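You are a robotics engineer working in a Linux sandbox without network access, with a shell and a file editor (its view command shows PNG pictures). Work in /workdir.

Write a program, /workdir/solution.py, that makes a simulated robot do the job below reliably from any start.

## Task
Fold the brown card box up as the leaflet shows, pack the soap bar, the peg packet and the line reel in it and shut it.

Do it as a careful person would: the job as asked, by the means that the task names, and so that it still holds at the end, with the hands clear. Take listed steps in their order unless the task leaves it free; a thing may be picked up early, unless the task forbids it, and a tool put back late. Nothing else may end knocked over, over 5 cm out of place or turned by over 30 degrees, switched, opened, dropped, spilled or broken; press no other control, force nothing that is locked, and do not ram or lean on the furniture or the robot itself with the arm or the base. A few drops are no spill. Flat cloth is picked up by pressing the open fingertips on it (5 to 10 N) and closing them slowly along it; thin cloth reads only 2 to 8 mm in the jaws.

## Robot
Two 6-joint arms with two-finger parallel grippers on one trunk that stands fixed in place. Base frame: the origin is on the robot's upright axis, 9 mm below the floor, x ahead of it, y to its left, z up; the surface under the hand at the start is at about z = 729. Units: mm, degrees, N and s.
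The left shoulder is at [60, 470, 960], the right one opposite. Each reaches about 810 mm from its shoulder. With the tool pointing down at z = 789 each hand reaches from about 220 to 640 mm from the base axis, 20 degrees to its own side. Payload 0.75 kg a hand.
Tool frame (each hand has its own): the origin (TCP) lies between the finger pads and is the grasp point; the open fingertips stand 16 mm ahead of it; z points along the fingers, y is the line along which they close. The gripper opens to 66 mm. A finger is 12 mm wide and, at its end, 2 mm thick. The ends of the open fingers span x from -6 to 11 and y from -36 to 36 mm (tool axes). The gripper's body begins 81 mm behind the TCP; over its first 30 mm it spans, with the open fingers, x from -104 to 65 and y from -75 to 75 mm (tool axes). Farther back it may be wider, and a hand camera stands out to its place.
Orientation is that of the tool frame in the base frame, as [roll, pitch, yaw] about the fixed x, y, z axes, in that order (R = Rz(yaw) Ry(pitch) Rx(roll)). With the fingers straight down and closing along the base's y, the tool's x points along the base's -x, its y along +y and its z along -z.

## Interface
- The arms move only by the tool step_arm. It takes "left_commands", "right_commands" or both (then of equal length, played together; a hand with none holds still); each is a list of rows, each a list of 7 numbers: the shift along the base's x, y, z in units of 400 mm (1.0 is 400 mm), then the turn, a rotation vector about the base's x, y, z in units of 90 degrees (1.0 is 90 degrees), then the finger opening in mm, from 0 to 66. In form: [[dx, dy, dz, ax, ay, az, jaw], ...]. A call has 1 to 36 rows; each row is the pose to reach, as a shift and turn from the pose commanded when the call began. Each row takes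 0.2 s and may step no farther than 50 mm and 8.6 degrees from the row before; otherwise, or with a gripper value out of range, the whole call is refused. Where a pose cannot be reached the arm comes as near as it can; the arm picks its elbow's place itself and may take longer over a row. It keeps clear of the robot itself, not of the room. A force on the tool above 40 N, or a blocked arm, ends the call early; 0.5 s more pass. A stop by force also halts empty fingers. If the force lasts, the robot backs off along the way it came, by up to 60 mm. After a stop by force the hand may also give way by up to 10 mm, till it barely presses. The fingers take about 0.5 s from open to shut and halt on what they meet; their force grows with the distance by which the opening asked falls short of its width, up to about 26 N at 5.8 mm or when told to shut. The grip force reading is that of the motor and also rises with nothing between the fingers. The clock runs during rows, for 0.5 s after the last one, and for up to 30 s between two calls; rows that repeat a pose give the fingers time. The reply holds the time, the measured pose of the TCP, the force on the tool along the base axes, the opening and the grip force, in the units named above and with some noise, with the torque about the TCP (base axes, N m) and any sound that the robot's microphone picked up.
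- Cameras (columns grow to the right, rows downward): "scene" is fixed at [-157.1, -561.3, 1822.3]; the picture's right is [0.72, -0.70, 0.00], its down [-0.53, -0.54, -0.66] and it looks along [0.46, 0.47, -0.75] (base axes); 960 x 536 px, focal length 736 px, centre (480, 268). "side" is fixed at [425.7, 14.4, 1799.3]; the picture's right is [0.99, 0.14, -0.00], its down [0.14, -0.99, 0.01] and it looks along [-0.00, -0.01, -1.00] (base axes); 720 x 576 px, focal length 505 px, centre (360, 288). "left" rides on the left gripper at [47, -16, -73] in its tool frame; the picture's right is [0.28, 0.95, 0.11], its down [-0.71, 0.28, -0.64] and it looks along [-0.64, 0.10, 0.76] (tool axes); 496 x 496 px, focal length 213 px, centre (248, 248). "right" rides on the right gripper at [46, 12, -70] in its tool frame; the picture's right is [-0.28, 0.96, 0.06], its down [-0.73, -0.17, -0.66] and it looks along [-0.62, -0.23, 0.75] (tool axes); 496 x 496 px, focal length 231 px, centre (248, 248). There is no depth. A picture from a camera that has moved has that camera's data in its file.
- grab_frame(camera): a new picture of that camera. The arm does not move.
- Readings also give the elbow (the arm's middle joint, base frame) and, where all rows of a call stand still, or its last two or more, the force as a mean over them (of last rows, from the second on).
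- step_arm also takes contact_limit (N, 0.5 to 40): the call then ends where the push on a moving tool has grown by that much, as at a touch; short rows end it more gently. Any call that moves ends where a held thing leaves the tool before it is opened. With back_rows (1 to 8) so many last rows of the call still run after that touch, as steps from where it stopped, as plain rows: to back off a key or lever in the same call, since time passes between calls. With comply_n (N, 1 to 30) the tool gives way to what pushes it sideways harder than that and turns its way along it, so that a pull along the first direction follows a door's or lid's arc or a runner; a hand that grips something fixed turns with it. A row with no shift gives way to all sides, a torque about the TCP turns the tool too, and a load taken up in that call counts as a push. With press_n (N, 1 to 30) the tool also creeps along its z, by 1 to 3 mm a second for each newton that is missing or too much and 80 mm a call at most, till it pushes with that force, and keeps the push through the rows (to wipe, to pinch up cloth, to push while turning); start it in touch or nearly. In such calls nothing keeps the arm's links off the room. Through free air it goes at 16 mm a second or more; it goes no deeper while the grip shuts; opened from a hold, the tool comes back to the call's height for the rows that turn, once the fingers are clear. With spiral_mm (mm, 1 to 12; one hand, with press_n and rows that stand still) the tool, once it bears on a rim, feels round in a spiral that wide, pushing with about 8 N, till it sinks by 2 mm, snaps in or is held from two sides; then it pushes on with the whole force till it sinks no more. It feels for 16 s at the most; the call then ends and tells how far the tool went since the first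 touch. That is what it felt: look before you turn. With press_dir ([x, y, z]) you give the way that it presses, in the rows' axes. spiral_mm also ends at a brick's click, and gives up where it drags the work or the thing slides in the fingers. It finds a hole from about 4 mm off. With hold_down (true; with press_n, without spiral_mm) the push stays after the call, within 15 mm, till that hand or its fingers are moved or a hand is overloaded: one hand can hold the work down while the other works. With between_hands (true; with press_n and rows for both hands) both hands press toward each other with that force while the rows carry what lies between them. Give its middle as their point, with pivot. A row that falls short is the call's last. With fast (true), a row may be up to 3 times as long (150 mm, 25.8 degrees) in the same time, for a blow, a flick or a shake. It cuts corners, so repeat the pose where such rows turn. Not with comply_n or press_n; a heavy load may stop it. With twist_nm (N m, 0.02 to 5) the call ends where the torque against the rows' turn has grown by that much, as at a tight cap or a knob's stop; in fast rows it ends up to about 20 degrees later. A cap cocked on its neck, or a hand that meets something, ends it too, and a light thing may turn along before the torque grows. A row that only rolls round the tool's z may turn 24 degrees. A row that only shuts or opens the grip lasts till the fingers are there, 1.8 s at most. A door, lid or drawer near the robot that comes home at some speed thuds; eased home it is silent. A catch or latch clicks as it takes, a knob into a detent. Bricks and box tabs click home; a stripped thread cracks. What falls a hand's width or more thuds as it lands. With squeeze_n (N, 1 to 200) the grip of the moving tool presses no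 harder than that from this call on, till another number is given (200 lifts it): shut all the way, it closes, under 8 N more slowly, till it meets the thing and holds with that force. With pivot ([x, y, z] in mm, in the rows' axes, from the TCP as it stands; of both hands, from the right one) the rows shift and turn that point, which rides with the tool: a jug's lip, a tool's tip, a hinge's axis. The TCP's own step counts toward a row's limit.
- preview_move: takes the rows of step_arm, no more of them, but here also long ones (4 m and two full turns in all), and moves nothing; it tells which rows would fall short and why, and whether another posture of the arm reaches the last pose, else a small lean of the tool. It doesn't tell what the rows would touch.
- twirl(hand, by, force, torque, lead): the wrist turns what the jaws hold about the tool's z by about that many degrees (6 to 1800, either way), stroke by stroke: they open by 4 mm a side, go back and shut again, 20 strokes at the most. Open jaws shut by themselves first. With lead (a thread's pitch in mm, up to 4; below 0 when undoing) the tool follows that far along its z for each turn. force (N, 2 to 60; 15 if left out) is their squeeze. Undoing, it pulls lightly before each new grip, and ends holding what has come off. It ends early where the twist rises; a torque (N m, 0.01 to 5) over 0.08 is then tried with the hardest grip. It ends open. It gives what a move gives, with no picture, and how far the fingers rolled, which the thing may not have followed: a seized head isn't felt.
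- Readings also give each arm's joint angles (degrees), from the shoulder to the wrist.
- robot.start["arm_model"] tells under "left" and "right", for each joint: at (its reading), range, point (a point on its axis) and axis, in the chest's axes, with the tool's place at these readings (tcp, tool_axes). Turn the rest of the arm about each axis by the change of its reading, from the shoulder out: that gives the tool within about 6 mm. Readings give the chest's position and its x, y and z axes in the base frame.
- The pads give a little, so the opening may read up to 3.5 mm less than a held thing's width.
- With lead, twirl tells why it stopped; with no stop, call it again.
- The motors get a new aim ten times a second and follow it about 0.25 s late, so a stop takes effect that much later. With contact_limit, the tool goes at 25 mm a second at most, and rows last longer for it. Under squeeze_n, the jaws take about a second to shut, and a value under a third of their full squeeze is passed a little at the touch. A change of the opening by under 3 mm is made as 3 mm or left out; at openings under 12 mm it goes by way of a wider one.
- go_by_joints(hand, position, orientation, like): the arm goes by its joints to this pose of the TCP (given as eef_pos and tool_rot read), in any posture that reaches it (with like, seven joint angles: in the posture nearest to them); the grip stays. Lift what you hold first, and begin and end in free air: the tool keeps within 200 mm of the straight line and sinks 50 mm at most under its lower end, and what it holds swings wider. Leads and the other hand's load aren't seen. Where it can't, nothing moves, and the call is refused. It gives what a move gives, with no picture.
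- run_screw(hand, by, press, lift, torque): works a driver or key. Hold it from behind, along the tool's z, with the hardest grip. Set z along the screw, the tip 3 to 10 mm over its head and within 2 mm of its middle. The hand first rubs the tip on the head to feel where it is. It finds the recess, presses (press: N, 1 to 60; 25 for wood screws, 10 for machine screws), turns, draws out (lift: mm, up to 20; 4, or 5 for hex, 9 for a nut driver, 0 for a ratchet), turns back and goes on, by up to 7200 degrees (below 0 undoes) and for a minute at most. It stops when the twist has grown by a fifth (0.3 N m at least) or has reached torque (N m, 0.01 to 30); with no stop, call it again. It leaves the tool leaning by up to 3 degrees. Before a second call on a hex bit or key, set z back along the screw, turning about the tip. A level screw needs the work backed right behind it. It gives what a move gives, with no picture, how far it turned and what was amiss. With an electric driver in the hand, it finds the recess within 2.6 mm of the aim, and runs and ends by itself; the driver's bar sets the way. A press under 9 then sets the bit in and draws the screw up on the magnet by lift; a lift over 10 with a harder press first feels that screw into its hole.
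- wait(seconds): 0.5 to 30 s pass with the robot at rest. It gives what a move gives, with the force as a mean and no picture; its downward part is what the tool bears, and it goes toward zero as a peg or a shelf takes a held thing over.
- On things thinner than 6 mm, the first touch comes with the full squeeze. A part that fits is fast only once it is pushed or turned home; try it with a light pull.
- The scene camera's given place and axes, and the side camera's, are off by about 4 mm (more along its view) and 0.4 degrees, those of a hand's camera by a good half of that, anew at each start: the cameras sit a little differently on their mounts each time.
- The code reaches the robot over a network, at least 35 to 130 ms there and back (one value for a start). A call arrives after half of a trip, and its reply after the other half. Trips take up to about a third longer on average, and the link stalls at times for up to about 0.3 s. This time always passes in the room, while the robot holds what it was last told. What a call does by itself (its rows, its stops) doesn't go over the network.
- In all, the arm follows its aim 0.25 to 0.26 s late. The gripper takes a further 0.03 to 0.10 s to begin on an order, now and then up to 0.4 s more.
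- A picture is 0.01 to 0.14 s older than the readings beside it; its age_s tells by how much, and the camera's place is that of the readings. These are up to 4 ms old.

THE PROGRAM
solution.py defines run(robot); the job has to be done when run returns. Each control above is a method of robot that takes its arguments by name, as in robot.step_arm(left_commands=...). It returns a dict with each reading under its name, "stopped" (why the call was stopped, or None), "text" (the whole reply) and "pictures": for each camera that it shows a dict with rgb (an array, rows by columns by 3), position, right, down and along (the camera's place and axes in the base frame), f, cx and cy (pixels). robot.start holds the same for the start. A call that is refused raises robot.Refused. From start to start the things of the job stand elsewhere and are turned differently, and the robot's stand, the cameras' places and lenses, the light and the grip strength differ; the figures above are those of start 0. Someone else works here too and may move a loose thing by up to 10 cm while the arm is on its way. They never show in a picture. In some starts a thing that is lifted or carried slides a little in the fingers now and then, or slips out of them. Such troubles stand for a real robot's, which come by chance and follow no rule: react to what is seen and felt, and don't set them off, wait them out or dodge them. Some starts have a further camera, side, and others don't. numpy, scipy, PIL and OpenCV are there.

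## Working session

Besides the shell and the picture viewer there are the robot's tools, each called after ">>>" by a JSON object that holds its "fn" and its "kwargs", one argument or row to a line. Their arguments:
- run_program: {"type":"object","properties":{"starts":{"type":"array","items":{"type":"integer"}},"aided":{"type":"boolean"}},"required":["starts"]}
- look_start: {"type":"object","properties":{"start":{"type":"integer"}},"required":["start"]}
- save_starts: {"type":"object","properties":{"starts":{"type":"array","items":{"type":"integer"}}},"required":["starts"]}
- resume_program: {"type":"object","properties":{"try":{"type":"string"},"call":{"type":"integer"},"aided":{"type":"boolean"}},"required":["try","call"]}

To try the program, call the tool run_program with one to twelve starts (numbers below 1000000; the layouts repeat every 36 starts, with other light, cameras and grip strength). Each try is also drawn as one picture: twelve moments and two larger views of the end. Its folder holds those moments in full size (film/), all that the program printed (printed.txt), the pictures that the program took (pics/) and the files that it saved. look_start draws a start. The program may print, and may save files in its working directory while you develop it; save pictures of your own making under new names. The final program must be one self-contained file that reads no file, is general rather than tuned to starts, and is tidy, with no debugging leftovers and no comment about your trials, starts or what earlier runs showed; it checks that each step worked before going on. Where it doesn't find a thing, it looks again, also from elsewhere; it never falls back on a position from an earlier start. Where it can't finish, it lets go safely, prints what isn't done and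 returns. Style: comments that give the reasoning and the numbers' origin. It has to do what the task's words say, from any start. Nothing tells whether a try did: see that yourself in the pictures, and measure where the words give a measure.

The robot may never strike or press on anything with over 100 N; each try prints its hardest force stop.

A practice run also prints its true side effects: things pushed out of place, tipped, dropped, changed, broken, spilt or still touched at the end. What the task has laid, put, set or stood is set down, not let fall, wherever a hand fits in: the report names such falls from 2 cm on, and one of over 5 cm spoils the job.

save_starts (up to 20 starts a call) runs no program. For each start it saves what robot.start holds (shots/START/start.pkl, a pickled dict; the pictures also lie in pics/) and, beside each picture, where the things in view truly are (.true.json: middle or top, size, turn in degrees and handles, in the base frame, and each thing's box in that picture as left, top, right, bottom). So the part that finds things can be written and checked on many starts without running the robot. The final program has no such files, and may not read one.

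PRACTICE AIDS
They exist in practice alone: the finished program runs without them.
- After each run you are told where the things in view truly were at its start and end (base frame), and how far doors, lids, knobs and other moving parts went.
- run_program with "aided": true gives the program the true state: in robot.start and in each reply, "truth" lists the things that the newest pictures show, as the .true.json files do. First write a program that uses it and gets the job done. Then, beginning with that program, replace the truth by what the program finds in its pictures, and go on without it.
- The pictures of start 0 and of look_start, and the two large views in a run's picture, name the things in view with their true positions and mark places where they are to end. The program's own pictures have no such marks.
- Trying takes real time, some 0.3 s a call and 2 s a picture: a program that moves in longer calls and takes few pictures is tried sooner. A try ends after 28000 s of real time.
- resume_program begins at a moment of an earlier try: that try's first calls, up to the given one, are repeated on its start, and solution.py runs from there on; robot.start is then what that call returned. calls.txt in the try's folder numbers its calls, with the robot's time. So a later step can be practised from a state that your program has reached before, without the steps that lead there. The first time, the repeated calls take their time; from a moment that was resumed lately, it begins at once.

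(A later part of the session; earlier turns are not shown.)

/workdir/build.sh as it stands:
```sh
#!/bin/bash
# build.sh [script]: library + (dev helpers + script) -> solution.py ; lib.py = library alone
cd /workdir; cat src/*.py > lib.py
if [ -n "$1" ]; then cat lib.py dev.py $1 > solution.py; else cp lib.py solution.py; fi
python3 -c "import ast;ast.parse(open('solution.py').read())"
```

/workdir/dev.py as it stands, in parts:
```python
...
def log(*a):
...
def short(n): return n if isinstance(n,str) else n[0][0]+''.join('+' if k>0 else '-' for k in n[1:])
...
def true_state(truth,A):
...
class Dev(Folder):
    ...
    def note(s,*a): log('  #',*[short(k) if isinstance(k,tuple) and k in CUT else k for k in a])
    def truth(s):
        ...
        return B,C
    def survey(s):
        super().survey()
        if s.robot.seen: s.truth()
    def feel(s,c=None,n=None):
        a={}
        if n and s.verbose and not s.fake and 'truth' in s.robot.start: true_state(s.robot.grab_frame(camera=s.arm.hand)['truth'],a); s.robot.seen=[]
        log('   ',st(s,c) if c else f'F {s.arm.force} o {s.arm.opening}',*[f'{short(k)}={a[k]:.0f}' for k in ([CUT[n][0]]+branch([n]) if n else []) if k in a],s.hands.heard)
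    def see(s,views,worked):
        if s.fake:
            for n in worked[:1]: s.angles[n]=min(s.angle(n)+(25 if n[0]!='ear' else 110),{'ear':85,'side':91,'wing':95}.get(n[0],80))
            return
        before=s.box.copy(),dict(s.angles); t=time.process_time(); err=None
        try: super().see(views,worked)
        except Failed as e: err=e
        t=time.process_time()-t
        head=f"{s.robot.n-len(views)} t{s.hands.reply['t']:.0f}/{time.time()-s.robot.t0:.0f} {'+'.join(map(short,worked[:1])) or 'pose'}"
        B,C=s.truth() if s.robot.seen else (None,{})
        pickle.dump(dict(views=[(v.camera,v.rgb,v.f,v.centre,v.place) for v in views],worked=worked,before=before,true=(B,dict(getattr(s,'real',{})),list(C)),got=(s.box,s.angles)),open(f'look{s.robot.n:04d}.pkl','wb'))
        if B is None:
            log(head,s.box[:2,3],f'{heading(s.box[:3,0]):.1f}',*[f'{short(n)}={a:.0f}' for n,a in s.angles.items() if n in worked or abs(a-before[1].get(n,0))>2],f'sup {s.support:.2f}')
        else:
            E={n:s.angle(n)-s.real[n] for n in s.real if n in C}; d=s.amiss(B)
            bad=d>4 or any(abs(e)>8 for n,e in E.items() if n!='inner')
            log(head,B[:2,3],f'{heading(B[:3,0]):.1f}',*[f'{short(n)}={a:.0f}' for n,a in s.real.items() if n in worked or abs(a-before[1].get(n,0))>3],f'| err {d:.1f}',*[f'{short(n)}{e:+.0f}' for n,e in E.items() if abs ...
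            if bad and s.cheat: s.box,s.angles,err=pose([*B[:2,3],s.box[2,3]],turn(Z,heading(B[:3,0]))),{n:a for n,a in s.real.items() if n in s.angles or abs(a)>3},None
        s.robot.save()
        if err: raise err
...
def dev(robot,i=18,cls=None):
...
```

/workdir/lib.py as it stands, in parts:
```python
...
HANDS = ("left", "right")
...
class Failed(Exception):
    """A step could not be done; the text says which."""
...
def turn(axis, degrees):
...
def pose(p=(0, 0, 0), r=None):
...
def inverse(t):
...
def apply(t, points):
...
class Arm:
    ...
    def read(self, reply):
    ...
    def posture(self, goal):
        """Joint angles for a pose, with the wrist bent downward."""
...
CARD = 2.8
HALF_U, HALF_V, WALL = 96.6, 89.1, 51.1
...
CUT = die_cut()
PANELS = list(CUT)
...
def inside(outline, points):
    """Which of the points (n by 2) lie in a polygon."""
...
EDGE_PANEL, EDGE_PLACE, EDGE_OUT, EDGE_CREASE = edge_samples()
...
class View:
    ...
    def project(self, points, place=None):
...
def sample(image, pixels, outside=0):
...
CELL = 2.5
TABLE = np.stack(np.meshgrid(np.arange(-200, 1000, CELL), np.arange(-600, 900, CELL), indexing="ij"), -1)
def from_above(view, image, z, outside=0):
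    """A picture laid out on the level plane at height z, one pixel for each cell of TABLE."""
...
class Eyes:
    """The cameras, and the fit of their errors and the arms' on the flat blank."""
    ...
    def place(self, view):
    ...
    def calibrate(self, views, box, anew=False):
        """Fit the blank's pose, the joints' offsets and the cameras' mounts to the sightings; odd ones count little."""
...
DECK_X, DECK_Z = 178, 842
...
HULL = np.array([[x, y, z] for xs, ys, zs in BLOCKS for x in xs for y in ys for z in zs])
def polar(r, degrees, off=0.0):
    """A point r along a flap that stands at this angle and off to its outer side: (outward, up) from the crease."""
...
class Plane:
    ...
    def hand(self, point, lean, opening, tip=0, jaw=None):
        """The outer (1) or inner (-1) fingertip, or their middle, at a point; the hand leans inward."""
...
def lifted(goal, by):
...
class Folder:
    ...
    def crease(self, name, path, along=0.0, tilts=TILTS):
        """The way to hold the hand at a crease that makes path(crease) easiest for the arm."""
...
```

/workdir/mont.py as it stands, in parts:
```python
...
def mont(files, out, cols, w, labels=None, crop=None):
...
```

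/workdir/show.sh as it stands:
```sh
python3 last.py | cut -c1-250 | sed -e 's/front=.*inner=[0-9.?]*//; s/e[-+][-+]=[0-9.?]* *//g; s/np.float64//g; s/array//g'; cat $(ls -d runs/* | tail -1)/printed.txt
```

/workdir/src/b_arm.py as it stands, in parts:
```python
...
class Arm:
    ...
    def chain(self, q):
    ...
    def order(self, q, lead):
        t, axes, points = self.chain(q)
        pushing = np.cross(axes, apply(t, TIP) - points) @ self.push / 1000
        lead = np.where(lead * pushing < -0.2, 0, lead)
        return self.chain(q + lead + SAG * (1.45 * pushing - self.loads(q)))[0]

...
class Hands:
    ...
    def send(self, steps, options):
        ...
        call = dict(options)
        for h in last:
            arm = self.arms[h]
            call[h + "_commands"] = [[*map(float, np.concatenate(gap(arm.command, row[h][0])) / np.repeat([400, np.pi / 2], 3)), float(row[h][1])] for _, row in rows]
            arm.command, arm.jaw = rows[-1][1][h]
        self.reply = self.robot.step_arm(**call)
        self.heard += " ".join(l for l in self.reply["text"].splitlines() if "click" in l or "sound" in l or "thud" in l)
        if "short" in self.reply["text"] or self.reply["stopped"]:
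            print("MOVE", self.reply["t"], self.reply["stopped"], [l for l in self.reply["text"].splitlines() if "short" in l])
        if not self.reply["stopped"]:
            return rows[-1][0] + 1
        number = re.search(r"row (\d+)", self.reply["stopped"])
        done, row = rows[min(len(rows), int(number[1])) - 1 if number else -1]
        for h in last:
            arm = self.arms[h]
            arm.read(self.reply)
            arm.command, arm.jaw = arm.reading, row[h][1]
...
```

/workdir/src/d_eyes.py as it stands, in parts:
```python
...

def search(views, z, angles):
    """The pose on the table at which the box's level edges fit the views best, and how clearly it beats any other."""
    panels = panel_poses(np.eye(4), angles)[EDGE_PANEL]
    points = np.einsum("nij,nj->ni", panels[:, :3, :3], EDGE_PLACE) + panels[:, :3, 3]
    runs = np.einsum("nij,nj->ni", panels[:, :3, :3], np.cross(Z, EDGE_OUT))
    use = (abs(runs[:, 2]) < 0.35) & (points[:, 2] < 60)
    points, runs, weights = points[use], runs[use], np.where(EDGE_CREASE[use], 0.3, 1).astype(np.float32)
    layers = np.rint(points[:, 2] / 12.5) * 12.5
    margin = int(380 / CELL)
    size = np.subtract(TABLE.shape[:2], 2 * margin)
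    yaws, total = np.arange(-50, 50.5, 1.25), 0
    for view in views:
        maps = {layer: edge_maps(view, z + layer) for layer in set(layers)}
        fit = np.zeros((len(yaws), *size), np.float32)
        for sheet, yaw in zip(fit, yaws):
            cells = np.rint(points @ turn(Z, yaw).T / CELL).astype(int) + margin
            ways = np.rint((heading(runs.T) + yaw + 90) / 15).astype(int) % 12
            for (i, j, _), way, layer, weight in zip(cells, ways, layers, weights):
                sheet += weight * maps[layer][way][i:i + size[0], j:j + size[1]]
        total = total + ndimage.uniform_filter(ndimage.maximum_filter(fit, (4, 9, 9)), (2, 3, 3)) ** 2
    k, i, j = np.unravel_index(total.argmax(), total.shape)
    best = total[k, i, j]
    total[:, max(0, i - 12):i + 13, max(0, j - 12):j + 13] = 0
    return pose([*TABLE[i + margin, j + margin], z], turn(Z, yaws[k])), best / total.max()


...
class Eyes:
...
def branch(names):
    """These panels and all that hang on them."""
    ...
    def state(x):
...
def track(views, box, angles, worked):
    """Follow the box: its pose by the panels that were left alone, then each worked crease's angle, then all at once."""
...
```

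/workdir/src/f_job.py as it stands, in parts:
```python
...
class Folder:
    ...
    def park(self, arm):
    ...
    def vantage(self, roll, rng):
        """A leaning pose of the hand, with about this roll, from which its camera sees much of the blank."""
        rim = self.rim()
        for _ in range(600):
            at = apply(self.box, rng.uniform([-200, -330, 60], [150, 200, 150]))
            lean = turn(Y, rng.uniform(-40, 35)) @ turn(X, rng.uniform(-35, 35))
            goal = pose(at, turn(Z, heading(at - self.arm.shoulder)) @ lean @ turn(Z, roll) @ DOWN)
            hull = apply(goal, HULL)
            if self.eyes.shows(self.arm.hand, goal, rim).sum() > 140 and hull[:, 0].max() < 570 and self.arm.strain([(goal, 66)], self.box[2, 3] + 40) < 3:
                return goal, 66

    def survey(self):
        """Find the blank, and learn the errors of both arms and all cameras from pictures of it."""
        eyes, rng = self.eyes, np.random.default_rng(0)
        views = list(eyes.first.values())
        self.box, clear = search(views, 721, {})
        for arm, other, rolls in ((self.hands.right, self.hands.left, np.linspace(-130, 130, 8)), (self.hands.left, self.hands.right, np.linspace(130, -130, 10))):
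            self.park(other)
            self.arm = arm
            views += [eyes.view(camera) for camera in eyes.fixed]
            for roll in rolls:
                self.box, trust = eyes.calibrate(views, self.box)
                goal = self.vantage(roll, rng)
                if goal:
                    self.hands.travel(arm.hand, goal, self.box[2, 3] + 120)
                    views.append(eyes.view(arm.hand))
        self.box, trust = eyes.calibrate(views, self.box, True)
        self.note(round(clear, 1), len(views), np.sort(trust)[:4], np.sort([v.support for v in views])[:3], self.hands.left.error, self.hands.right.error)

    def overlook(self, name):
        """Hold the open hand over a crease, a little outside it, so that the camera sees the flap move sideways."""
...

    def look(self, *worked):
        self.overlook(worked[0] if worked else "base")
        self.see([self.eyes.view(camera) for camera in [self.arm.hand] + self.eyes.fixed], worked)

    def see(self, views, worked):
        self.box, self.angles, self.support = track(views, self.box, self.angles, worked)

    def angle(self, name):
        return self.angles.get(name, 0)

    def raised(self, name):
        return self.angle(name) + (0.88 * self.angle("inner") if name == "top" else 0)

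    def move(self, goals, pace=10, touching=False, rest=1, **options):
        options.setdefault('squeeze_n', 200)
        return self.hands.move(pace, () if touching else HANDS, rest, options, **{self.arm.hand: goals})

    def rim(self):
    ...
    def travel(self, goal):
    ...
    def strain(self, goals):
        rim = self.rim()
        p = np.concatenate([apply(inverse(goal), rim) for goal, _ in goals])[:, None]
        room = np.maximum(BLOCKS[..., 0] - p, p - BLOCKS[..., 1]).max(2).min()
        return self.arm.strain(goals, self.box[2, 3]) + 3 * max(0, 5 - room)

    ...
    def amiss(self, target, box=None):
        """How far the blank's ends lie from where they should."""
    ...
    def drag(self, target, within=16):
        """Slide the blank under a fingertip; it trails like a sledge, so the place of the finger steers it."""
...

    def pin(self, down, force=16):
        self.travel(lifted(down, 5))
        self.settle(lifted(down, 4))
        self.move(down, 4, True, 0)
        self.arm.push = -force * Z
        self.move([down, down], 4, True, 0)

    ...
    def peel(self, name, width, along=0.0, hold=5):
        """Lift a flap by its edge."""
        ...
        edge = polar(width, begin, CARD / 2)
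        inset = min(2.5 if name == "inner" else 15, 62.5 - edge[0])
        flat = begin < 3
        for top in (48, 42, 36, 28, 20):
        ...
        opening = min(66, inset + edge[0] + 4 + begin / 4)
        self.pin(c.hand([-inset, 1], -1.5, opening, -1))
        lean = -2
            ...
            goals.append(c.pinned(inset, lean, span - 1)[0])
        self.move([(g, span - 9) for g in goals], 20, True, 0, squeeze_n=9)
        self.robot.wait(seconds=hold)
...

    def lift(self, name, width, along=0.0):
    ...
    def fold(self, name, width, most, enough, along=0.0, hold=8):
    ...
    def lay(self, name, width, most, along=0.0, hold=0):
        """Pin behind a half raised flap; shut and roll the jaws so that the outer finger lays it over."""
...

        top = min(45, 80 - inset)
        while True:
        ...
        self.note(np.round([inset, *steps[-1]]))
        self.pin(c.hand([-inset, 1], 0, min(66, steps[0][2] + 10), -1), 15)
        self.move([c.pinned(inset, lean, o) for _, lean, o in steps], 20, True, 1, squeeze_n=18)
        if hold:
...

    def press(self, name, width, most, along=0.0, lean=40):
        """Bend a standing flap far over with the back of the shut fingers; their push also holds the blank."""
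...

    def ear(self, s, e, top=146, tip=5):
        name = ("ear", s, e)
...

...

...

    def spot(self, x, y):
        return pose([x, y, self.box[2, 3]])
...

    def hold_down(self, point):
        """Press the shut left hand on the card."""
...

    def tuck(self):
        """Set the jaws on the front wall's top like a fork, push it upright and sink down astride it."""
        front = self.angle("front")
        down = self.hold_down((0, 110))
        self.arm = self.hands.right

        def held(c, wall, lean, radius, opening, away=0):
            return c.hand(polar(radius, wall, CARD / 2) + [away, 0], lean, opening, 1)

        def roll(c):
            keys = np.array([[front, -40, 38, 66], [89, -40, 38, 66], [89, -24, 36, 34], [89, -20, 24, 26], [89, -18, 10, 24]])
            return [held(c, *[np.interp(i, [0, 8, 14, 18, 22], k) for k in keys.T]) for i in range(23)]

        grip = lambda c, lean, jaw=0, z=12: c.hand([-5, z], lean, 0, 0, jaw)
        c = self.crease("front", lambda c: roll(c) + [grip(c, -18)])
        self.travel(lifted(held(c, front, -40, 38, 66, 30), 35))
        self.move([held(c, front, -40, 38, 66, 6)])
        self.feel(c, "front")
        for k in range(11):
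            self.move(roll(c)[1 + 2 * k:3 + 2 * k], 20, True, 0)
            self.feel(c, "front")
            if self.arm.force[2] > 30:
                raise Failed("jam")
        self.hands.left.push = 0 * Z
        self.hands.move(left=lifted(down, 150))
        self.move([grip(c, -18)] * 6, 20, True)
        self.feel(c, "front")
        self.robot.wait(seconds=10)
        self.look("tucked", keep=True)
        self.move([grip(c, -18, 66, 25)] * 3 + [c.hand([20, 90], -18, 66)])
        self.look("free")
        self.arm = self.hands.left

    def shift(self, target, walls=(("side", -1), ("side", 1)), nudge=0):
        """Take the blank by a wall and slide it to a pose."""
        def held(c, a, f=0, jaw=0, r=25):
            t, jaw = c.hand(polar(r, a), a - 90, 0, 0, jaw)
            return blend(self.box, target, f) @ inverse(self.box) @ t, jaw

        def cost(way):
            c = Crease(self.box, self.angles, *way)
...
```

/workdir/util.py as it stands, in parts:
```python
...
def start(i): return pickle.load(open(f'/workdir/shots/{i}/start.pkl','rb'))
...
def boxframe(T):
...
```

```bash
cd /workdir && cat > an13.py <<'EOF'
exec(open('lib.py').read()); exec(open('dev.py').read())
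import util,os
from mont import *
np.set_printoptions(precision=2)
D={k:[] for k in ('soap bar','peg packet','line reel','table','card','leaf','tray')}; ims=[]; L=[]
for i in sorted(int(i) for i in os.listdir('shots')):
    s=util.start(i); T=util.truth(i); c,R=util.boxframe(T); v=View(s['pictures']['side'])
    def tone(t,pts,z):
        p=np.c_[pts,np.zeros(len(pts))]@turn(Z,t['yaw']).T+[*t['centre'][:2],z]; px=v.project(p)[None]
        ok=sample(v.dark,px,1)[0]==0
        return np.median(sample(v.tones,px)[0][ok | (t['name']=='peg packet')],0) if ok.mean()>.4 or t['name']=='peg packet' else np.full(3,np.nan)
    a=np.linspace(0,6.28,40); ring=np.c_[np.cos(a),np.sin(a)]; sq=ring/abs(ring).max(1,keepdims=True)
    t=T['small white tray']; w=tone(t,sq*(np.array(t['size'][:2])/2-14),t['foot_top_z'][0]+4); D['tray'].append(w)
    for k in ('soap bar','peg packet','line reel'):
        t=T[k]; D[k].append(tone(t,(ring if k=='line reel' else sq)*np.array(t['size'][:2])*.42,t['foot_top_z'][1])-w)
    b=T['brown card box']; D['card'].append(tone(b,sq*70,c[2])-w); D['table'].append(tone(b,sq*[170,220],c[2])-w)
    t=T['card box leaflet']; L.append(t['size']+t['centre'][:2]+[t['yaw']]+T['small white tray']['size'])
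    if i in (20,11,12,9):
        v=View(s['pictures']['right']); p=v.project(np.array(T['small white tray']['centre'],float)).astype(int); ims.append(Image.fromarray(v.rgb).crop((p[0]-110,p[1]-110,p[0]+110,p[1]+110)))
for k,d in D.items():
    if d: print(k,*np.nanpercentile(d,[0,10,50,90,100],axis=0))
print(np.min(L,0),np.max(L,0))
mont(ims,'v/a.png',4,400)
EOF
python3 an13.py
```

```text
Traceback (most recent call last):
  File "/workdir/an13.py", line 17, in <module>
    t=T['card box leaflet']; L.append(t['size']+t['centre'][:2]+[t['yaw']]+T['small white tray']['size'])
      ~^^^^^^^^^^^^^^^^^^^^
KeyError: 'card box leaflet'
```

View /workdir/v/a.png

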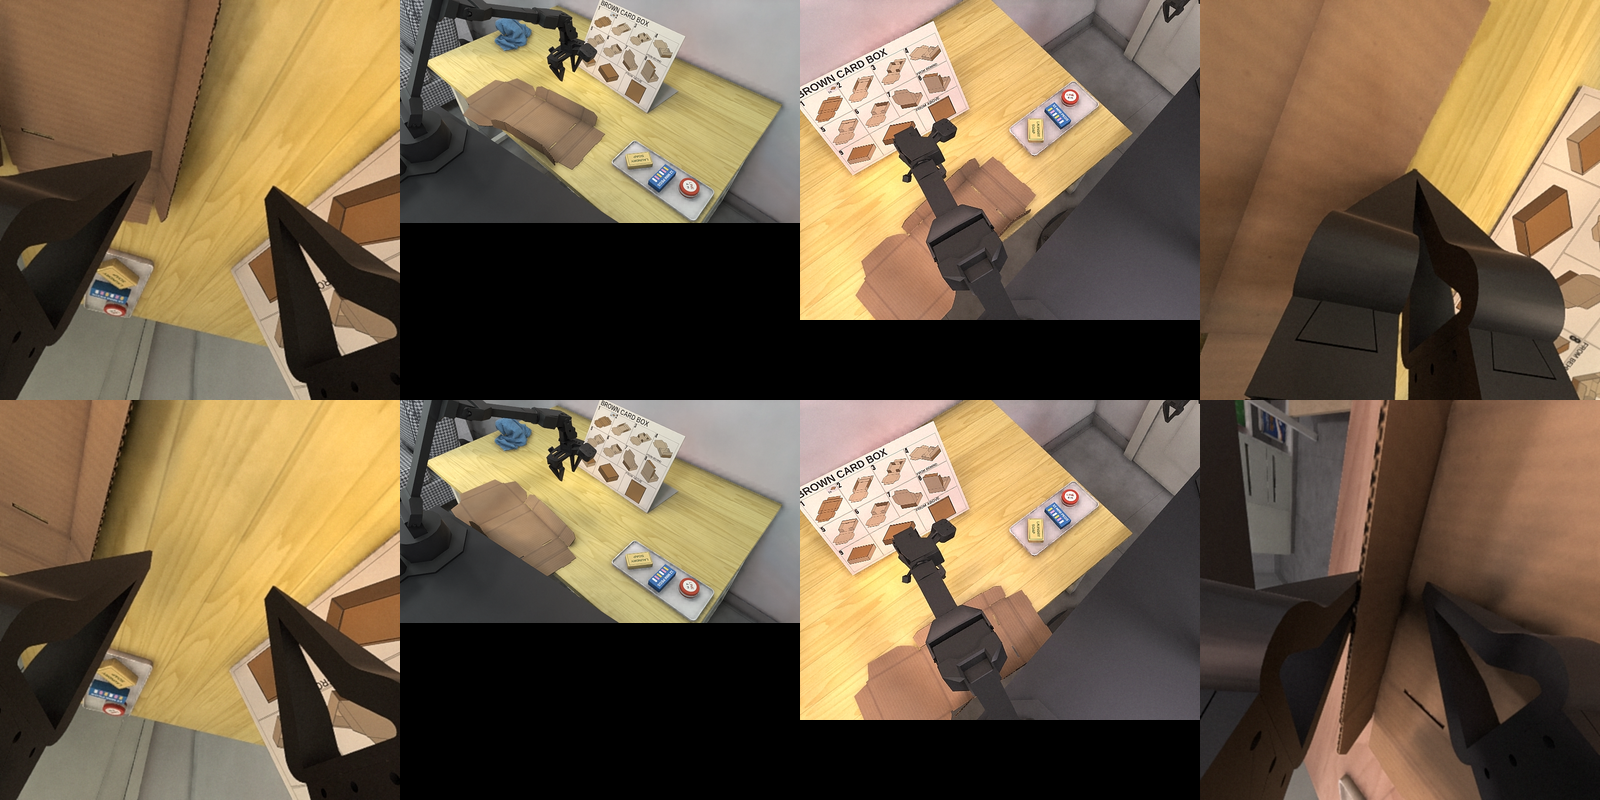

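```bash
cd /workdir && rm -f v/a.png && sed -i "s/^    t=T\['card box leaflet'\]; L.append(\(.*\))$/    t=T.get('card box leaflet'); t and L.append(\1)/" an13.py && python3 an13.py 2>&1 | tail
```

```text
Traceback (most recent call last):
  File "/workdir/an13.py", line 13, in <module>
    t=T['small white tray']; w=tone(t,sq*(np.array(t['size'][:2])/2-14),t['foot_top_z'][0]+4); D['tray'].append(w)
      ~^^^^^^^^^^^^^^^^^^^^
KeyError: 'small white tray'
```

View /workdir/v/a.png

```text
The path /workdir/v/a.png does not exist. Please provide a valid path.
```

```bash
cd /workdir && sed -i "s/^    def tone(/    if not {'small white tray','soap bar','peg packet','line reel'}<=set(T): continue\n    def tone(/" an13.py && python3 an13.py 2>&1 | tail
```

```text
soap bar [-0.46  0.01  0.24] [-0.2   0.03  0.31] [-0.06  0.06  0.4 ] [0.07 0.08 0.47] [0.21 0.11 0.55]
peg packet [-0.79 -0.56 -0.7 ] [-0.53 -0.44 -0.59] [-0.4  -0.29 -0.45] [-0.25 -0.13 -0.24] [-0.16  0.02  0.  ]
line reel [-0.86  0.04  0.01] [-0.64  0.15  0.08] [-0.51  0.61  0.38] [-0.16  0.8   0.51] [0.06 0.82 0.57]
table [-0.59  0.03  0.02] [-0.36  0.06  0.13] [-0.19  0.11  0.23] [-0.06  0.16  0.35] [0.1  0.22 0.43]
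card [-0.72  0.03  0.02] [-0.49  0.12  0.26] [-0.37  0.15  0.31] [-0.22  0.18  0.34] [-0.16  0.2   0.4 ]
tray [ 4.99 -0.05 -0.04] [ 5.04 -0.03  0.02] [5.18 0.02 0.07] [5.32 0.08 0.14] [5.45 0.11 0.23]
[420. 193. 265. 647. 209. -87. 127. 279.  12.] [420. 193. 265. 757. 417. -72. 144. 324.  13.]
```

View /workdir/v/a.png

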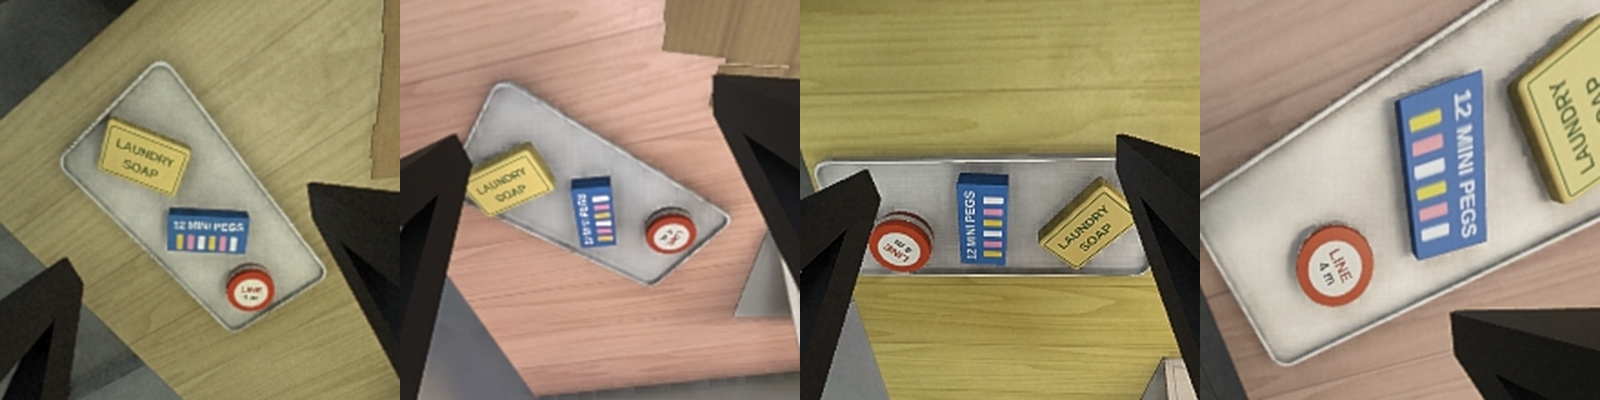

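```bash
cd /workdir && cat >> src/d_eyes.py <<'EOF'
def disc(radius):
    size = 2 * int(radius / CELL) + 1
    return cv2.getStructuringElement(cv2.MORPH_ELLIPSE, (size, size))


def cells(points):
    """Indices into TABLE for points of the base frame."""
    index = np.clip(np.rint((np.asarray(points)[..., :2] - TABLE[0, 0]) / CELL), 0, np.subtract(TABLE.shape[:2], 1)).astype(int)
    return index[..., 0], index[..., 1]


def bare_table(views, box):
    """The cells round the flat blank, and under it, that some view shows in the table's colour."""
    places = apply(inverse(box), np.c_[TABLE.reshape(-1, 2), np.zeros(TABLE.size // 2)])
    blank = np.any([inside(outline, places) for *_, outline in CUT.values()], 0).reshape(TABLE.shape[:2]).astype(np.uint8)
    bare = cv2.dilate(blank, disc(8))
    border = cv2.dilate(blank, disc(60)) > bare
    for view in views:
        tones = cv2.GaussianBlur(from_above(view, view.tones, box[2, 3]), (0, 0), 1.5)
        seen = from_above(view, view.dark, box[2, 3], 1) == 0
        seen &= np.linalg.norm(TABLE - view.place[:2, 3], axis=2) < 2.5 * (view.place[2, 3] - box[2, 3])
        if (border & seen).sum() > 1500:
            like = (((tones - np.median(tones[border & seen], 0)) / [0.5, 0.05, 0.075]) ** 2).sum(2) < 1
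            bare |= cv2.morphologyEx((like & seen).astype(np.uint8), cv2.MORPH_OPEN, disc(10))
    parts = ndimage.label(cv2.morphologyEx(bare, cv2.MORPH_CLOSE, disc(25)))[0]
    return parts == parts[cells(box[:3, 3])]


EOF
./build.sh; cat > an14.py <<'EOF'
exec(open('lib.py').read()); exec(open('dev.py').read())
import util,os,types,sys
from mont import *
def one(i):
    s=util.start(i); T=util.truth(i); c,R=util.boxframe(T)
    arms={h:Arm(s,h) for h in HANDS}; E=Eyes(types.SimpleNamespace(start=s),arms); V=list(E.first.values())
    B,w=E.calibrate(V,pose(c,R))
    for v in V: v.place=E.place(v)
    m=bare_table(V,B); im=from_above(E.first['side'],E.first['side'].rgb,c[2]); im[~m]=im[~m]*.6+[0,0,100]
    for k in ('small white tray','card box leaflet'):
        if k in T:
            t=T[k]; p=np.array([[-1,-1,0],[1,-1,0],[1,1,0],[-1,1,0]])*np.array(t['size'])/2@turn(Z,t['yaw']).T+t['centre']+B[:3,3]-c
            cv2.polylines(im,[np.array(cells(p)[::-1]).T.astype(np.int32)],True,(255,0,0))
    return Image.fromarray(im[120:440,40:][::-1,::-1].copy())
I=[1,2,11,12,20,21,22,27,30,34,35,9]
from multiprocessing import Pool
mont(Pool(2).map(one,I),'v/a.png',4,420,I)
EOF
rm -f v/a.png; OMP_NUM_THREADS=1 python3 an14.py
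```

```text
(no output)
```

View /workdir/v/a.png

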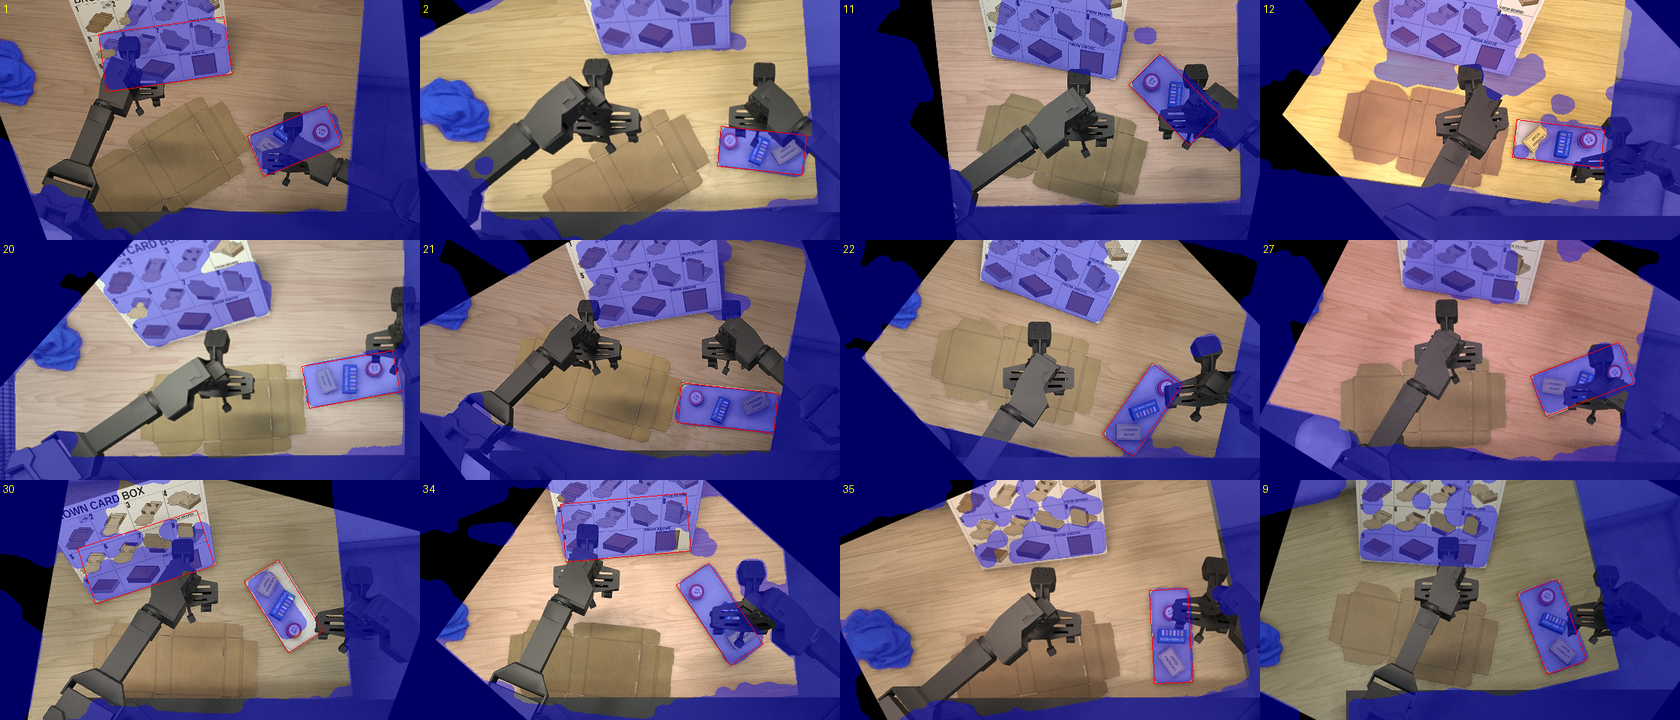

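```bash
cd /workdir && cat > an15.py <<'EOF'
exec(open('lib.py').read()); exec(open('dev.py').read())
import util,types
J=Folder(types.SimpleNamespace(start=util.start(18))); J.note=lambda *a:0
def ops(k):
    x,y,yaw=k; J.box=pose([x,y,720],turn(Z,yaw)); out=[]
    for s in (-1,1):
        J.angles={('side',-1):90} if s>0 else {}
        out.append(J.crease(('side',s),lambda c:[c.hand([-11,1],l,54,-1) for l in np.linspace(0,48,7)],0,(0,)).cost)
        out.append(J.crease(('side',s),lambda c:[c.hand([-47,1],l,o,-1) for l,o in zip(np.linspace(0,45,5),np.linspace(60,20,5))],0,(0,-18,18)).cost)
    return f'{k}:'+','.join(f'{a:.0f}' for a in out)
from multiprocessing import Pool
K=[(x,y,yaw) for x in (340,370,400) for y in (200,260,330) for yaw in (-10,0,10,20)]
R=Pool(2).map(ops,K)
for i in range(0,len(R),4): print('  '.join(R[i:i+4]))
EOF
OMP_NUM_THREADS=1 python3 an15.py
```

```text
(340, 200, -10):155,2,12,11  (340, 200, 0):156,1,7,7  (340, 200, 10):150,0,2,3  (340, 200, 20):116,0,0,0
(340, 260, -10):161,8,16,13  (340, 260, 0):163,5,12,13  (340, 260, 10):156,5,9,9  (340, 260, 20):121,4,5,5
(340, 330, -10):167,14,23,13  (340, 330, 0):169,5,19,13  (340, 330, 10):163,5,15,13  (340, 330, 20):128,8,12,12
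(370, 200, -10):4,0,12,11  (370, 200, 0):4,0,7,6  (370, 200, 10):0,0,2,2  (370, 200, 20):0,0,0,0
(370, 260, -10):9,5,18,13  (370, 260, 0):10,4,12,12  (370, 260, 10):5,3,7,8  (370, 260, 20):3,1,4,4
(370, 330, -10):15,5,21,13  (370, 330, 0):16,5,18,13  (370, 330, 10):11,5,14,13  (370, 330, 20):9,5,10,11
(400, 200, -10):1,3,12,13  (400, 200, 0):0,2,7,7  (400, 200, 10):0,0,1,1  (400, 200, 20):0,0,0,0
(400, 260, -10):6,2,18,13  (400, 260, 0):5,1,13,11  (400, 260, 10):3,0,7,7  (400, 260, 20):0,0,2,3
(400, 330, -10):11,5,24,13  (400, 330, 0):10,5,18,13  (400, 330, 10):8,5,13,13  (400, 330, 20):6,4,9,10
```

```bash
cd /workdir && cp src/f_job.py x/old_job_097.py && python3 - <<'EOF'
p='/workdir/src/d_eyes.py'; s=open(p).read()
a=s.index('def bare_table')
s=s[:a]+'''def chart(views, box):
    """For each cell, how far it is from the things that stand on the table, and how far inside the table's edge."""
    places = apply(inverse(box), np.c_[TABLE.reshape(-1, 2), np.zeros(TABLE.size // 2)])
    blank = np.any([inside(outline, places) for *_, outline in CUT.values()], 0).reshape(TABLE.shape[:2]).astype(np.uint8)
    blank = cv2.dilate(blank, disc(10))
    border = cv2.dilate(blank, disc(50)) > blank
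    votes = 100.0 * blank
    for view in views:
        tones = cv2.GaussianBlur(from_above(view, view.tones, box[2, 3]), (0, 0), 1.5)
        seen = from_above(view, view.dark | (view.rgb[..., 0] > 250), box[2, 3], 1) == 0
        seen &= np.linalg.norm(TABLE - view.place[:2, 3], axis=2) < 2.5 * (view.place[2, 3] - box[2, 3])
        if (border & seen).sum() > 1500:
            like = (((tones - np.median(tones[border & seen], 0)) / [0.5, 0.05, 0.075]) ** 2).sum(2) < 1
            votes += seen * (cv2.morphologyEx(like.astype(np.uint8), cv2.MORPH_OPEN, disc(10)) - 0.4)
    parts = ndimage.label(cv2.morphologyEx((votes > 0).astype(np.uint8), cv2.MORPH_OPEN, disc(10)))[0]
    bare = (parts == parts[cells(box[:3, 3])]).astype(np.uint8)
    top = cv2.fillConvexPoly(np.zeros_like(bare), cv2.convexHull(cv2.findNonZero(bare)), 1)
    things = cv2.morphologyEx(top & (1 - bare) & (votes != 0), cv2.MORPH_OPEN, disc(40))
    return CELL * ndimage.distance_transform_edt(1 - things), CELL * ndimage.distance_transform_edt(top)


'''
s=s.replace("def search(views, z, angles):","def search(views, z, angles, skip=()):").replace("use = (abs(runs[:, 2]) < 0.35) & (points[:, 2] < 60)","use = (abs(runs[:, 2]) < 0.35) & (points[:, 2] < 60) & ~np.isin(EDGE_PANEL, [PANELS.index(name) for name in skip])")
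open(p,'w').write(s)

p='/workdir/src/b_arm.py'; s=open(p).read()
s=s.replace("        lead = np.where(lead * pushing < -0.2, 0, lead)\n","        lead = np.where((lead * pushing < -0.2) | (self.push[2] < -18) & (abs(pushing) > 2), 0, lead)\n")
s=s.replace("            hull = apply(goal, HULL)\n            room = min(np.maximum(hull[:, 0] - DECK_X, hull[:, 2] - DECK_Z).min(), hull[:, 2].min() - floor - 10)","            hull = apply(self.chain(q)[0], HULL)\n            room = min(np.maximum(hull[:, 0] - DECK_X, hull[:, 2] - DECK_Z).min(), apply(goal, HULL)[:, 2].min() - floor - 10)")
s=s.replace('''            print("MOVE", self.reply["t"], self.reply["stopped"], [l for l in self.reply["text"].splitlines() if "short" in l])''','''            log("   MOVE", self.reply["t"], (self.reply["stopped"] or "")[:80], re.findall(r"\\(row.*short.*", self.reply["text"])[:1], len(rows), *[(self.arms[h].command[:3, 3].round(), self.arms[h].command[:3, 2], self.reply[h + "_joint angles"]) for h in last])''')
open(p,'w').write(s)

p='/workdir/src/f_job.py'; s=open(p).read()
def sub(a,b):
    global s
    assert a in s,a
    s=s.replace(a,b)
def cut(a,b,new):
    global s
    i=s.index(a); j=s.index(b,i); s=s[:i]+new+s[j:]
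sub("hull[:, 0].max() < 570 and","210 < hull[:, 0].min() and hull[:, 0].max() < 545 and")
sub("self.box[2, 3] + 120)","self.box[2, 3] + 140)")
sub('''        self.note(round(clear, 1), len(views)''','''        for view in views:
            view.place = eyes.place(view)
        self.room, self.inland = chart(views, self.box)
        self.dump("survey", views)
        self.note(round(clear, 1), len(views)''')
cut("    def look(self","    def angle(",'''    def look(self, *worked):
        for _ in range(3):
            self.overlook(worked[0] if worked else "base")
            before = self.box
            self.see([self.eyes.view(camera) for camera in [self.arm.hand] + self.eyes.fixed], worked)
            if self.support > 0.5 and self.amiss(before) < 45:
                return
        raise Failed("the box is not to be seen")

    def see(self, views, worked):
        found = [track(views, self.box, self.angles, worked)]
        if found[0][2] < 0.58:
            box = search(views, self.box[2, 3], self.angles, branch(worked))[0]
            found.append(track(views, box, self.angles, worked))
        self.box, self.angles, self.support = max(found, key=lambda state: state[2])

''')
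sub('''        return self.arm.strain(goals, self.box[2, 3]) + 3 * max(0, 5 - room)''','''        if self.arm.hand == "left":
            hull = np.concatenate([apply(goal, HULL) for goal, _ in goals])
            foot = hull - (hull[:, 2:] - self.box[2, 3]) * 0.3 * X
            room = min(room, self.room[cells(foot[foot[:, 1] > 150])].min(initial=50) / 3)
        return self.arm.strain(goals, self.box[2, 3]) + 3 * max(0, 5 - room)''')
sub("def pin(self, down, force=16):","def pin(self, down, push):")
sub("        self.arm.push = -force * Z\n        self.move([down, down], 4, True, 0)","        self.arm.push = push\n        self.move([down, down], 4, True, 0)")
sub("self.pin(c.hand([-inset, 1], -1.5, opening, -1))","self.pin(c.hand([-inset, 1], -1.5, opening, -1), -24 * Z - 3 * flat * c.frame[:3, 1])")
sub("self.move([(g, span - 9) for g in goals], 20, True, 0, squeeze_n=9)","self.move([(g, span - 9) for g in goals], 20, True, 0, squeeze_n=11 if begin < 10 else 9)")
sub("top = min(45, 80 - inset)","top = min(45, width + 38 - inset)")
sub("-1), 15)\n","-1), -25 * Z)\n")
sub("20, True, 1, squeeze_n=18)","20, True, 1, squeeze_n=22)")
cut("    def press(","    def ear(","")
cut("    def spot(","    def hold_down(",'''    def spot(self, x, y, yaw=0, keep=30, foot=(0, 0)):
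        """The pose nearest to this one at which the box keeps clear of the other things and has the table under a point."""
        rim = apply(inverse(self.box), self.rim()[::3])

        def cost(option):
            box = pose([x + option[0], y + option[1], 0], turn(Z, yaw + option[2]))
            lack = max(0, keep - self.room[cells(apply(box, rim))].min()) + max(0, 15 - self.inland[cells(apply(box, [*foot, 0]))])
            return abs(option) @ [1 / 5, 1 / 12, 1 / 2] + lack

        best = min(np.mgrid[-30:41:10, -40:161:10, -9:16:3].reshape(3, -1).T, key=cost)
        self.note("spot", best + [x, y, yaw], round(cost(best), 1))
        return pose([x + best[0], y + best[1], self.box[2, 3]], turn(Z, yaw + best[2]))

    def sides(self):
        for s in (-1, 1):
            name = ("side", s)
            place = self.spot(390, 230, 12, foot=(-152, 0))
            if s < 0:
                self.drag(place, 20)
            elif self.amiss(place) > 20:
                self.shift(place, [("side", -1)])
            self.lift(name, WALL)
            for most in (135, 156, 159, 162, 165):
                if self.angle(name) < 86.5:
                    self.lay(name, WALL, most, hold=3 if most < 140 else 8)

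    def ears(self):
        place = self.spot(390, 335, keep=50)
        for e in (1, -1):
            for s in (1, -1):
                for _ in range(3):
                    if self.angle(("ear", s, e)) < 76:
                        if self.amiss(place) > 35:
                            self.shift(place)
                        self.ear(s, e)
        for s in (-1, 1):
            self.shift(self.spot(380, 310), [("side", s)], 3)

    def front(self):
        self.fold("top", 56.5, 128, 58)
        for _ in range(6):
            if self.angle("front") < 45:
                self.peel("front", 52.5, hold=8)
        self.shift(self.spot(330, 80, keep=15))
        self.tuck()

''')
cut("    def tuck(","    def shift(",'''    def tuck(self):
        """Push the front wall upright, roll its inner half over the ears and squeeze the two together."""
        down = self.hold_down((0, 110))
        self.arm = self.hands.right
        self.look("front", "top")
        front = self.angle("front")

        def push(c, wall, away=0):
            return c.hand(polar(36, wall, CARD / 2) + [away, 0], -40, 66, 1)

        def roll(c):
            goals = []
            for slope, r, lean in ((165, 36, -32), (180, 38, -22), (195, 40, -14), (210, 42, -7), (225, 42, -2), (238, 43, 2), (247, 43, 4)):
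                inner = polar(r, slope, CARD / 2) + [-6.8, 50.5]
                goals.append(c.hand(inner, lean, (0.5 - inner[0]) / np.cos(np.radians(lean)), -1))
            return goals

        def astride(jaw, up=10):
            return c.hand([-4, up], 2, 0, 0, jaw)

        c = min((self.crease("front", lambda c: [push(c, front), push(c, 92)] + roll(c)[::2], along) for along in (0, -25)), key=lambda c: max(c.cost, 5))
        self.travel(lifted(push(c, front, 30), 35))
        self.move([push(c, front, 6)])
        self.move([push(c, wall) for wall in np.linspace(front, 92, 8)], 20, True)
        self.feel(c, "front")
        for k in (0, 3, 5):
            self.move(roll(c)[k:{0: 3, 3: 5, 5: 7}[k]], 3, True)
            self.feel(c, "front")
        self.hands.left.push = 0 * Z
        self.hands.move(left=lifted(down, 150))
        self.move([(roll(c)[-1][0], 0)] * 5, 5, True)
        self.feel(c, "front")
        clicks = 0
        for _ in range(3):
            self.move([astride(20)] * 3, 5, True)
            for squeeze, rows in ((200, 8), (6, 8), (3, 14)):
                self.move([astride(0)] * rows, 5, True, squeeze_n=squeeze)
                clicks += self.hands.heard.count("click")
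                self.feel(c, "front")
            if clicks > 1:
                break
        self.move([astride(66)] * 3 + [astride(66, 70)])
        self.angles.update(front=90, top=85, inner=95)
        if clicks:
            self.move([astride(0, 70)] * 2 + [astride(0, 60)])
            self.move([astride(0, 53)], 3, True)
            self.arm.push = -8 * Z
            self.move([astride(0, 52)] * 4, 5, True)
            self.feel(c, "front")
            self.arm.push = 0 * Z
        self.look()
        self.park(self.arm)

''')
open(p,'w').write(s)
p='/workdir/dev.py'; s=open(p).read()
sub("    def survey(s):","    def dump(s,name,views,**k): pickle.dump(dict(views=[(v.camera,v.rgb,v.f,v.centre,v.place) for v in views],box=s.box,**k),open(name+'.pkl','wb'))\n    def survey(s):")
sub("([CUT[n][0]]+branch([n]) if n else [])","([CUT[n][0]]*(n[0]=='ear')+[k for k in branch([n]) if k==n or k[0]!='ear']+[('ear',1,-1),('side',1)]*(n=='front') if n else [])")
open(p,'w').write(s)
EOF
cat > x/j1.py <<'EOF'
def main(robot):
    J=dev(robot)
    if J.fake: t=robot.start['truth']; J.box=true_state(t,{})[0]; J.room,J.inland=chart(list(J.eyes.first.values()),J.box)
    else: J.survey()
    J.sides(); J.ears(); J.front()
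EOF
./build.sh x/j1.py; for i in 30 12; do python3 fake.py $i; grep -E 'spot|e[-+][-+] \(|crease|FAIL|^  # \(' /tmp/fk/log.txt | cut -c1-80 | uniq | tr -s ' \n' ' '; echo; done
```

```text
30  try: runpy.run_path('/workdir/solution.py')['run'](r); print(i,'ok',r.n,round(r.r['t']))
         ~~~~~~~~~~~~~~~~~~~~~~~~~~~~~~~~~~~~~~~~~~~~~^^^
  File "/workdir/solution.py", line 1396, in run
    try: main(robot)
         ~~~~^^^^^^^
  File "/workdir/solution.py", line 1407, in main
    J.sides(); J.ears(); J.front()
    ~~~~~~~^^
  File "/workdir/solution.py", line 1105, in sides
    self.drag(place, 20)
    ~~~~~~~~~^^^^^^^^^^^
  File "/workdir/solution.py", line 951, in drag
    self.look()
    ~~~~~~~~~^^
  File "/workdir/solution.py", line 862, in look
    if self.support > 0.5 and self.amiss(before) < 45:
       ^^^^^^^^^^^^
AttributeError: 'Dev' object has no attribute 'support'

 # spot [390 260 12] 2.5 
12  try: runpy.run_path('/workdir/solution.py')['run'](r); print(i,'ok',r.n,round(r.r['t']))
         ~~~~~~~~~~~~~~~~~~~~~~~~~~~~~~~~~~~~~~~~~~~~~^^^
  File "/workdir/solution.py", line 1396, in run
    try: main(robot)
         ~~~~^^^^^^^
  File "/workdir/solution.py", line 1407, in main
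    J.sides(); J.ears(); J.front()
    ~~~~~~~^^
  File "/workdir/solution.py", line 1105, in sides
    self.drag(place, 20)
    ~~~~~~~~~^^^^^^^^^^^
  File "/workdir/solution.py", line 951, in drag
    self.look()
    ~~~~~~~~~^^
  File "/workdir/solution.py", line 862, in look
    if self.support > 0.5 and self.amiss(before) < 45:
       ^^^^^^^^^^^^
AttributeError: 'Dev' object has no attribute 'support'

 # spot [430 230 12] 8.0 
```

```bash
cd /workdir && sed -i 's/^        if s.fake:$/        if s.fake:\n            s.support=.7/' dev.py && ./build.sh x/j1.py; for i in 30 12; do python3 fake.py $i | tail -4; grep -E 'spot|e[-+][-+] \(|crease|FAIL|^  # \(' /tmp/fk/log.txt | cut -c1-80 | uniq | tr -s ' \n' ' '; echo; done
```

```text
30 ok 177 407
 # spot [390 260 12] 2.5 # crease s- 1.6 (0, -1) # crease s- 1.3 (0, -1) # crease s- 0.7 (0, -1) # crease s- 0.1 (0, -1) # spot [390 260 12] 2.5 # crease s+ 5.4 (0, 1) # crease s+ 2.1 (10, 1) # spot [370 335 15] 11.5 # (('side', 1), 0, 0, 1) 0.0 # e++ (-1, 0) 0.0 # e-+ (1, 0) 89.99128353726908 # e+- (1, 0) 0.0 # e-- (1, 0) 1.7520929171054007 # spot [380 310 12] 6.0 # (('side', -1), 0, -20, 1) 2.0 # spot [380 310 12] 6.0 # (('side', 1), 0, 0, 1) 0.0 # crease top 5.3 (0, -1) # crease top 2.1 (-10, -1) # crease top 4.5 (-10, -1) # crease front 5.2 (0, -1) # crease front 2.1 (-10, -1) # spot [330 140 0] 5.0 # (('side', 1), 0, 0, 1) 0.0 # crease front 32.5 (18, 1) # crease front 22.0 (10, -1) FAILED the right arm does not reach [330. 140. 876.] 
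12 ok 183 421
 # spot [430 230 12] 8.0 # crease s- 0.2 (0, -1) # crease s- 0.1 (0, -1) # crease s- 1.3 (0, 1) # spot [430 230 12] 8.0 # crease s+ 3.3 (0, 1) # crease s+ 2.4 (0, 1) # crease s+ 1.8 (0, 1) # crease s+ 2.1 (10, 1) # spot [390 335 0] 0.0 # (('side', 1), 0, 0, 1) 0.0 # e++ (-1, 0) 0.0 # e-+ (-1, 30) 3.0 # e+- (1, 0) 0.0 # e-- (1, 30) 3.0 # spot [380 310 0] 0.0 # (('side', -1), 0, -20, 1) 2.0 # spot [380 310 0] 0.0 # (('side', 1), 0, 0, 1) 0.0 # crease top 2.0 (0, -1) # crease top 1.6 (0, -1) # crease top 1.5 (0, -1) # crease front 1.6 (0, -1) # crease front 1.5 (0, -1) # spot [330 80 0] 0.0 # (('side', 1), 0, 0, 1) 0.0 # crease front 4.8 (0, -1) # crease front 6.6 (-10, -1) FAILED the right arm does not reach [330. 80. 868.] 
```

```bash
cd /workdir && cat > an15.py <<'EOF'
exec(open('lib.py').read()); exec(open('dev.py').read())
import util,types
J=Folder(types.SimpleNamespace(start=util.start(18))); J.note=lambda *a:0; J.arm=J.hands.right
def push(c, wall, away=0): return c.hand(polar(36, wall, CARD / 2) + [away, 0], -40, 66, 1)
def roll(c):
    goals = []
    for slope, r, lean in ((165, 36, -32), (180, 38, -22), (195, 40, -14), (210, 42, -7), (225, 42, -2), (238, 43, 2), (247, 43, 4)):
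        inner = polar(r, slope, CARD / 2) + [-6.8, 50.5]
        goals.append(c.hand(inner, lean, (0.5 - inner[0]) / np.cos(np.radians(lean)), -1))
    return goals
def ops(k):
    x,y,yaw=k; J.box=pose([x,y,720],turn(Z,yaw)); out=[]
    J.angles={('side',1):89,('side',-1):89,'front':50,'top':65,**{('ear',s,e):85 for s in (1,-1) for e in (1,-1)}}
    for along in (25,0,-40):
        c=J.crease('front',lambda c:[push(c,50),push(c,92)]+roll(c)[::2],along,(0,-15,15,25)); out.append(c.cost)
    if k==(330,150,0): print([J.arm.posture(g[0]) for g in [push(c,50)]+roll(c)[::2]])
    return f'{k}:'+','.join(f'{a:.0f}' for a in out)
from multiprocessing import Pool
K=[(x,y,yaw) for x in (300,330) for y in (20,80,120,150) for yaw in (-20,0,15,30)]
R=Pool(2).map(ops,K)
for i in range(0,len(R),4): print('  '.join(R[i:i+4]))
EOF
OMP_NUM_THREADS=1 python3 an15.py | sed 's/np.float64//g; s/array//g'
```

```text
[(([59.3, 41.8, 92.9, 64.6, 21.4,  2.5]), (0.00015278279797482878)), (([61.9, 45.1, 81.5, 31.8, 28.3, 36.9]), (0.002714397174060872)), (([65. , 54.4, 59.4,  7.3, 53.7, 61.3]), (0.02335204747475748)), (([66.7, 66.1, 37.4,  0.9, 74.6, 66.4]), (0.001618715273890238)), (([67.3, 67. , 24.8, -1.5, 85.8, 67.4]), (70.38421056891812))]
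(300, 20, -20):6,8,91  (300, 20, 0):3,3,11  (300, 20, 15):0,0,0  (300, 20, 30):0,0,0
(300, 80, -20):8,10,98  (300, 80, 0):5,8,11  (300, 80, 15):7,2,0  (300, 80, 30):22,5,0
(300, 120, -20):14,12,101  (300, 120, 0):47,9,12  (300, 120, 15):31,30,5  (300, 120, 30):31,21,6
(300, 150, -20):112,112,112  (300, 150, 0):112,112,80  (300, 150, 15):54,29,25  (300, 150, 30):41,39,11
(330, 20, -20):3,5,16  (330, 20, 0):2,3,9  (330, 20, 15):0,0,0  (330, 20, 30):2,0,0
(330, 80, -20):8,8,19  (330, 80, 0):6,5,9  (330, 80, 15):12,6,0  (330, 80, 30):25,10,1
(330, 120, -20):91,26,23  (330, 120, 0):44,42,9  (330, 120, 15):33,27,8  (330, 120, 30):37,24,8
(330, 150, -20):112,112,112  (330, 150, 0):112,112,112  (330, 150, 15):112,51,22  (330, 150, 30):112,35,14
```

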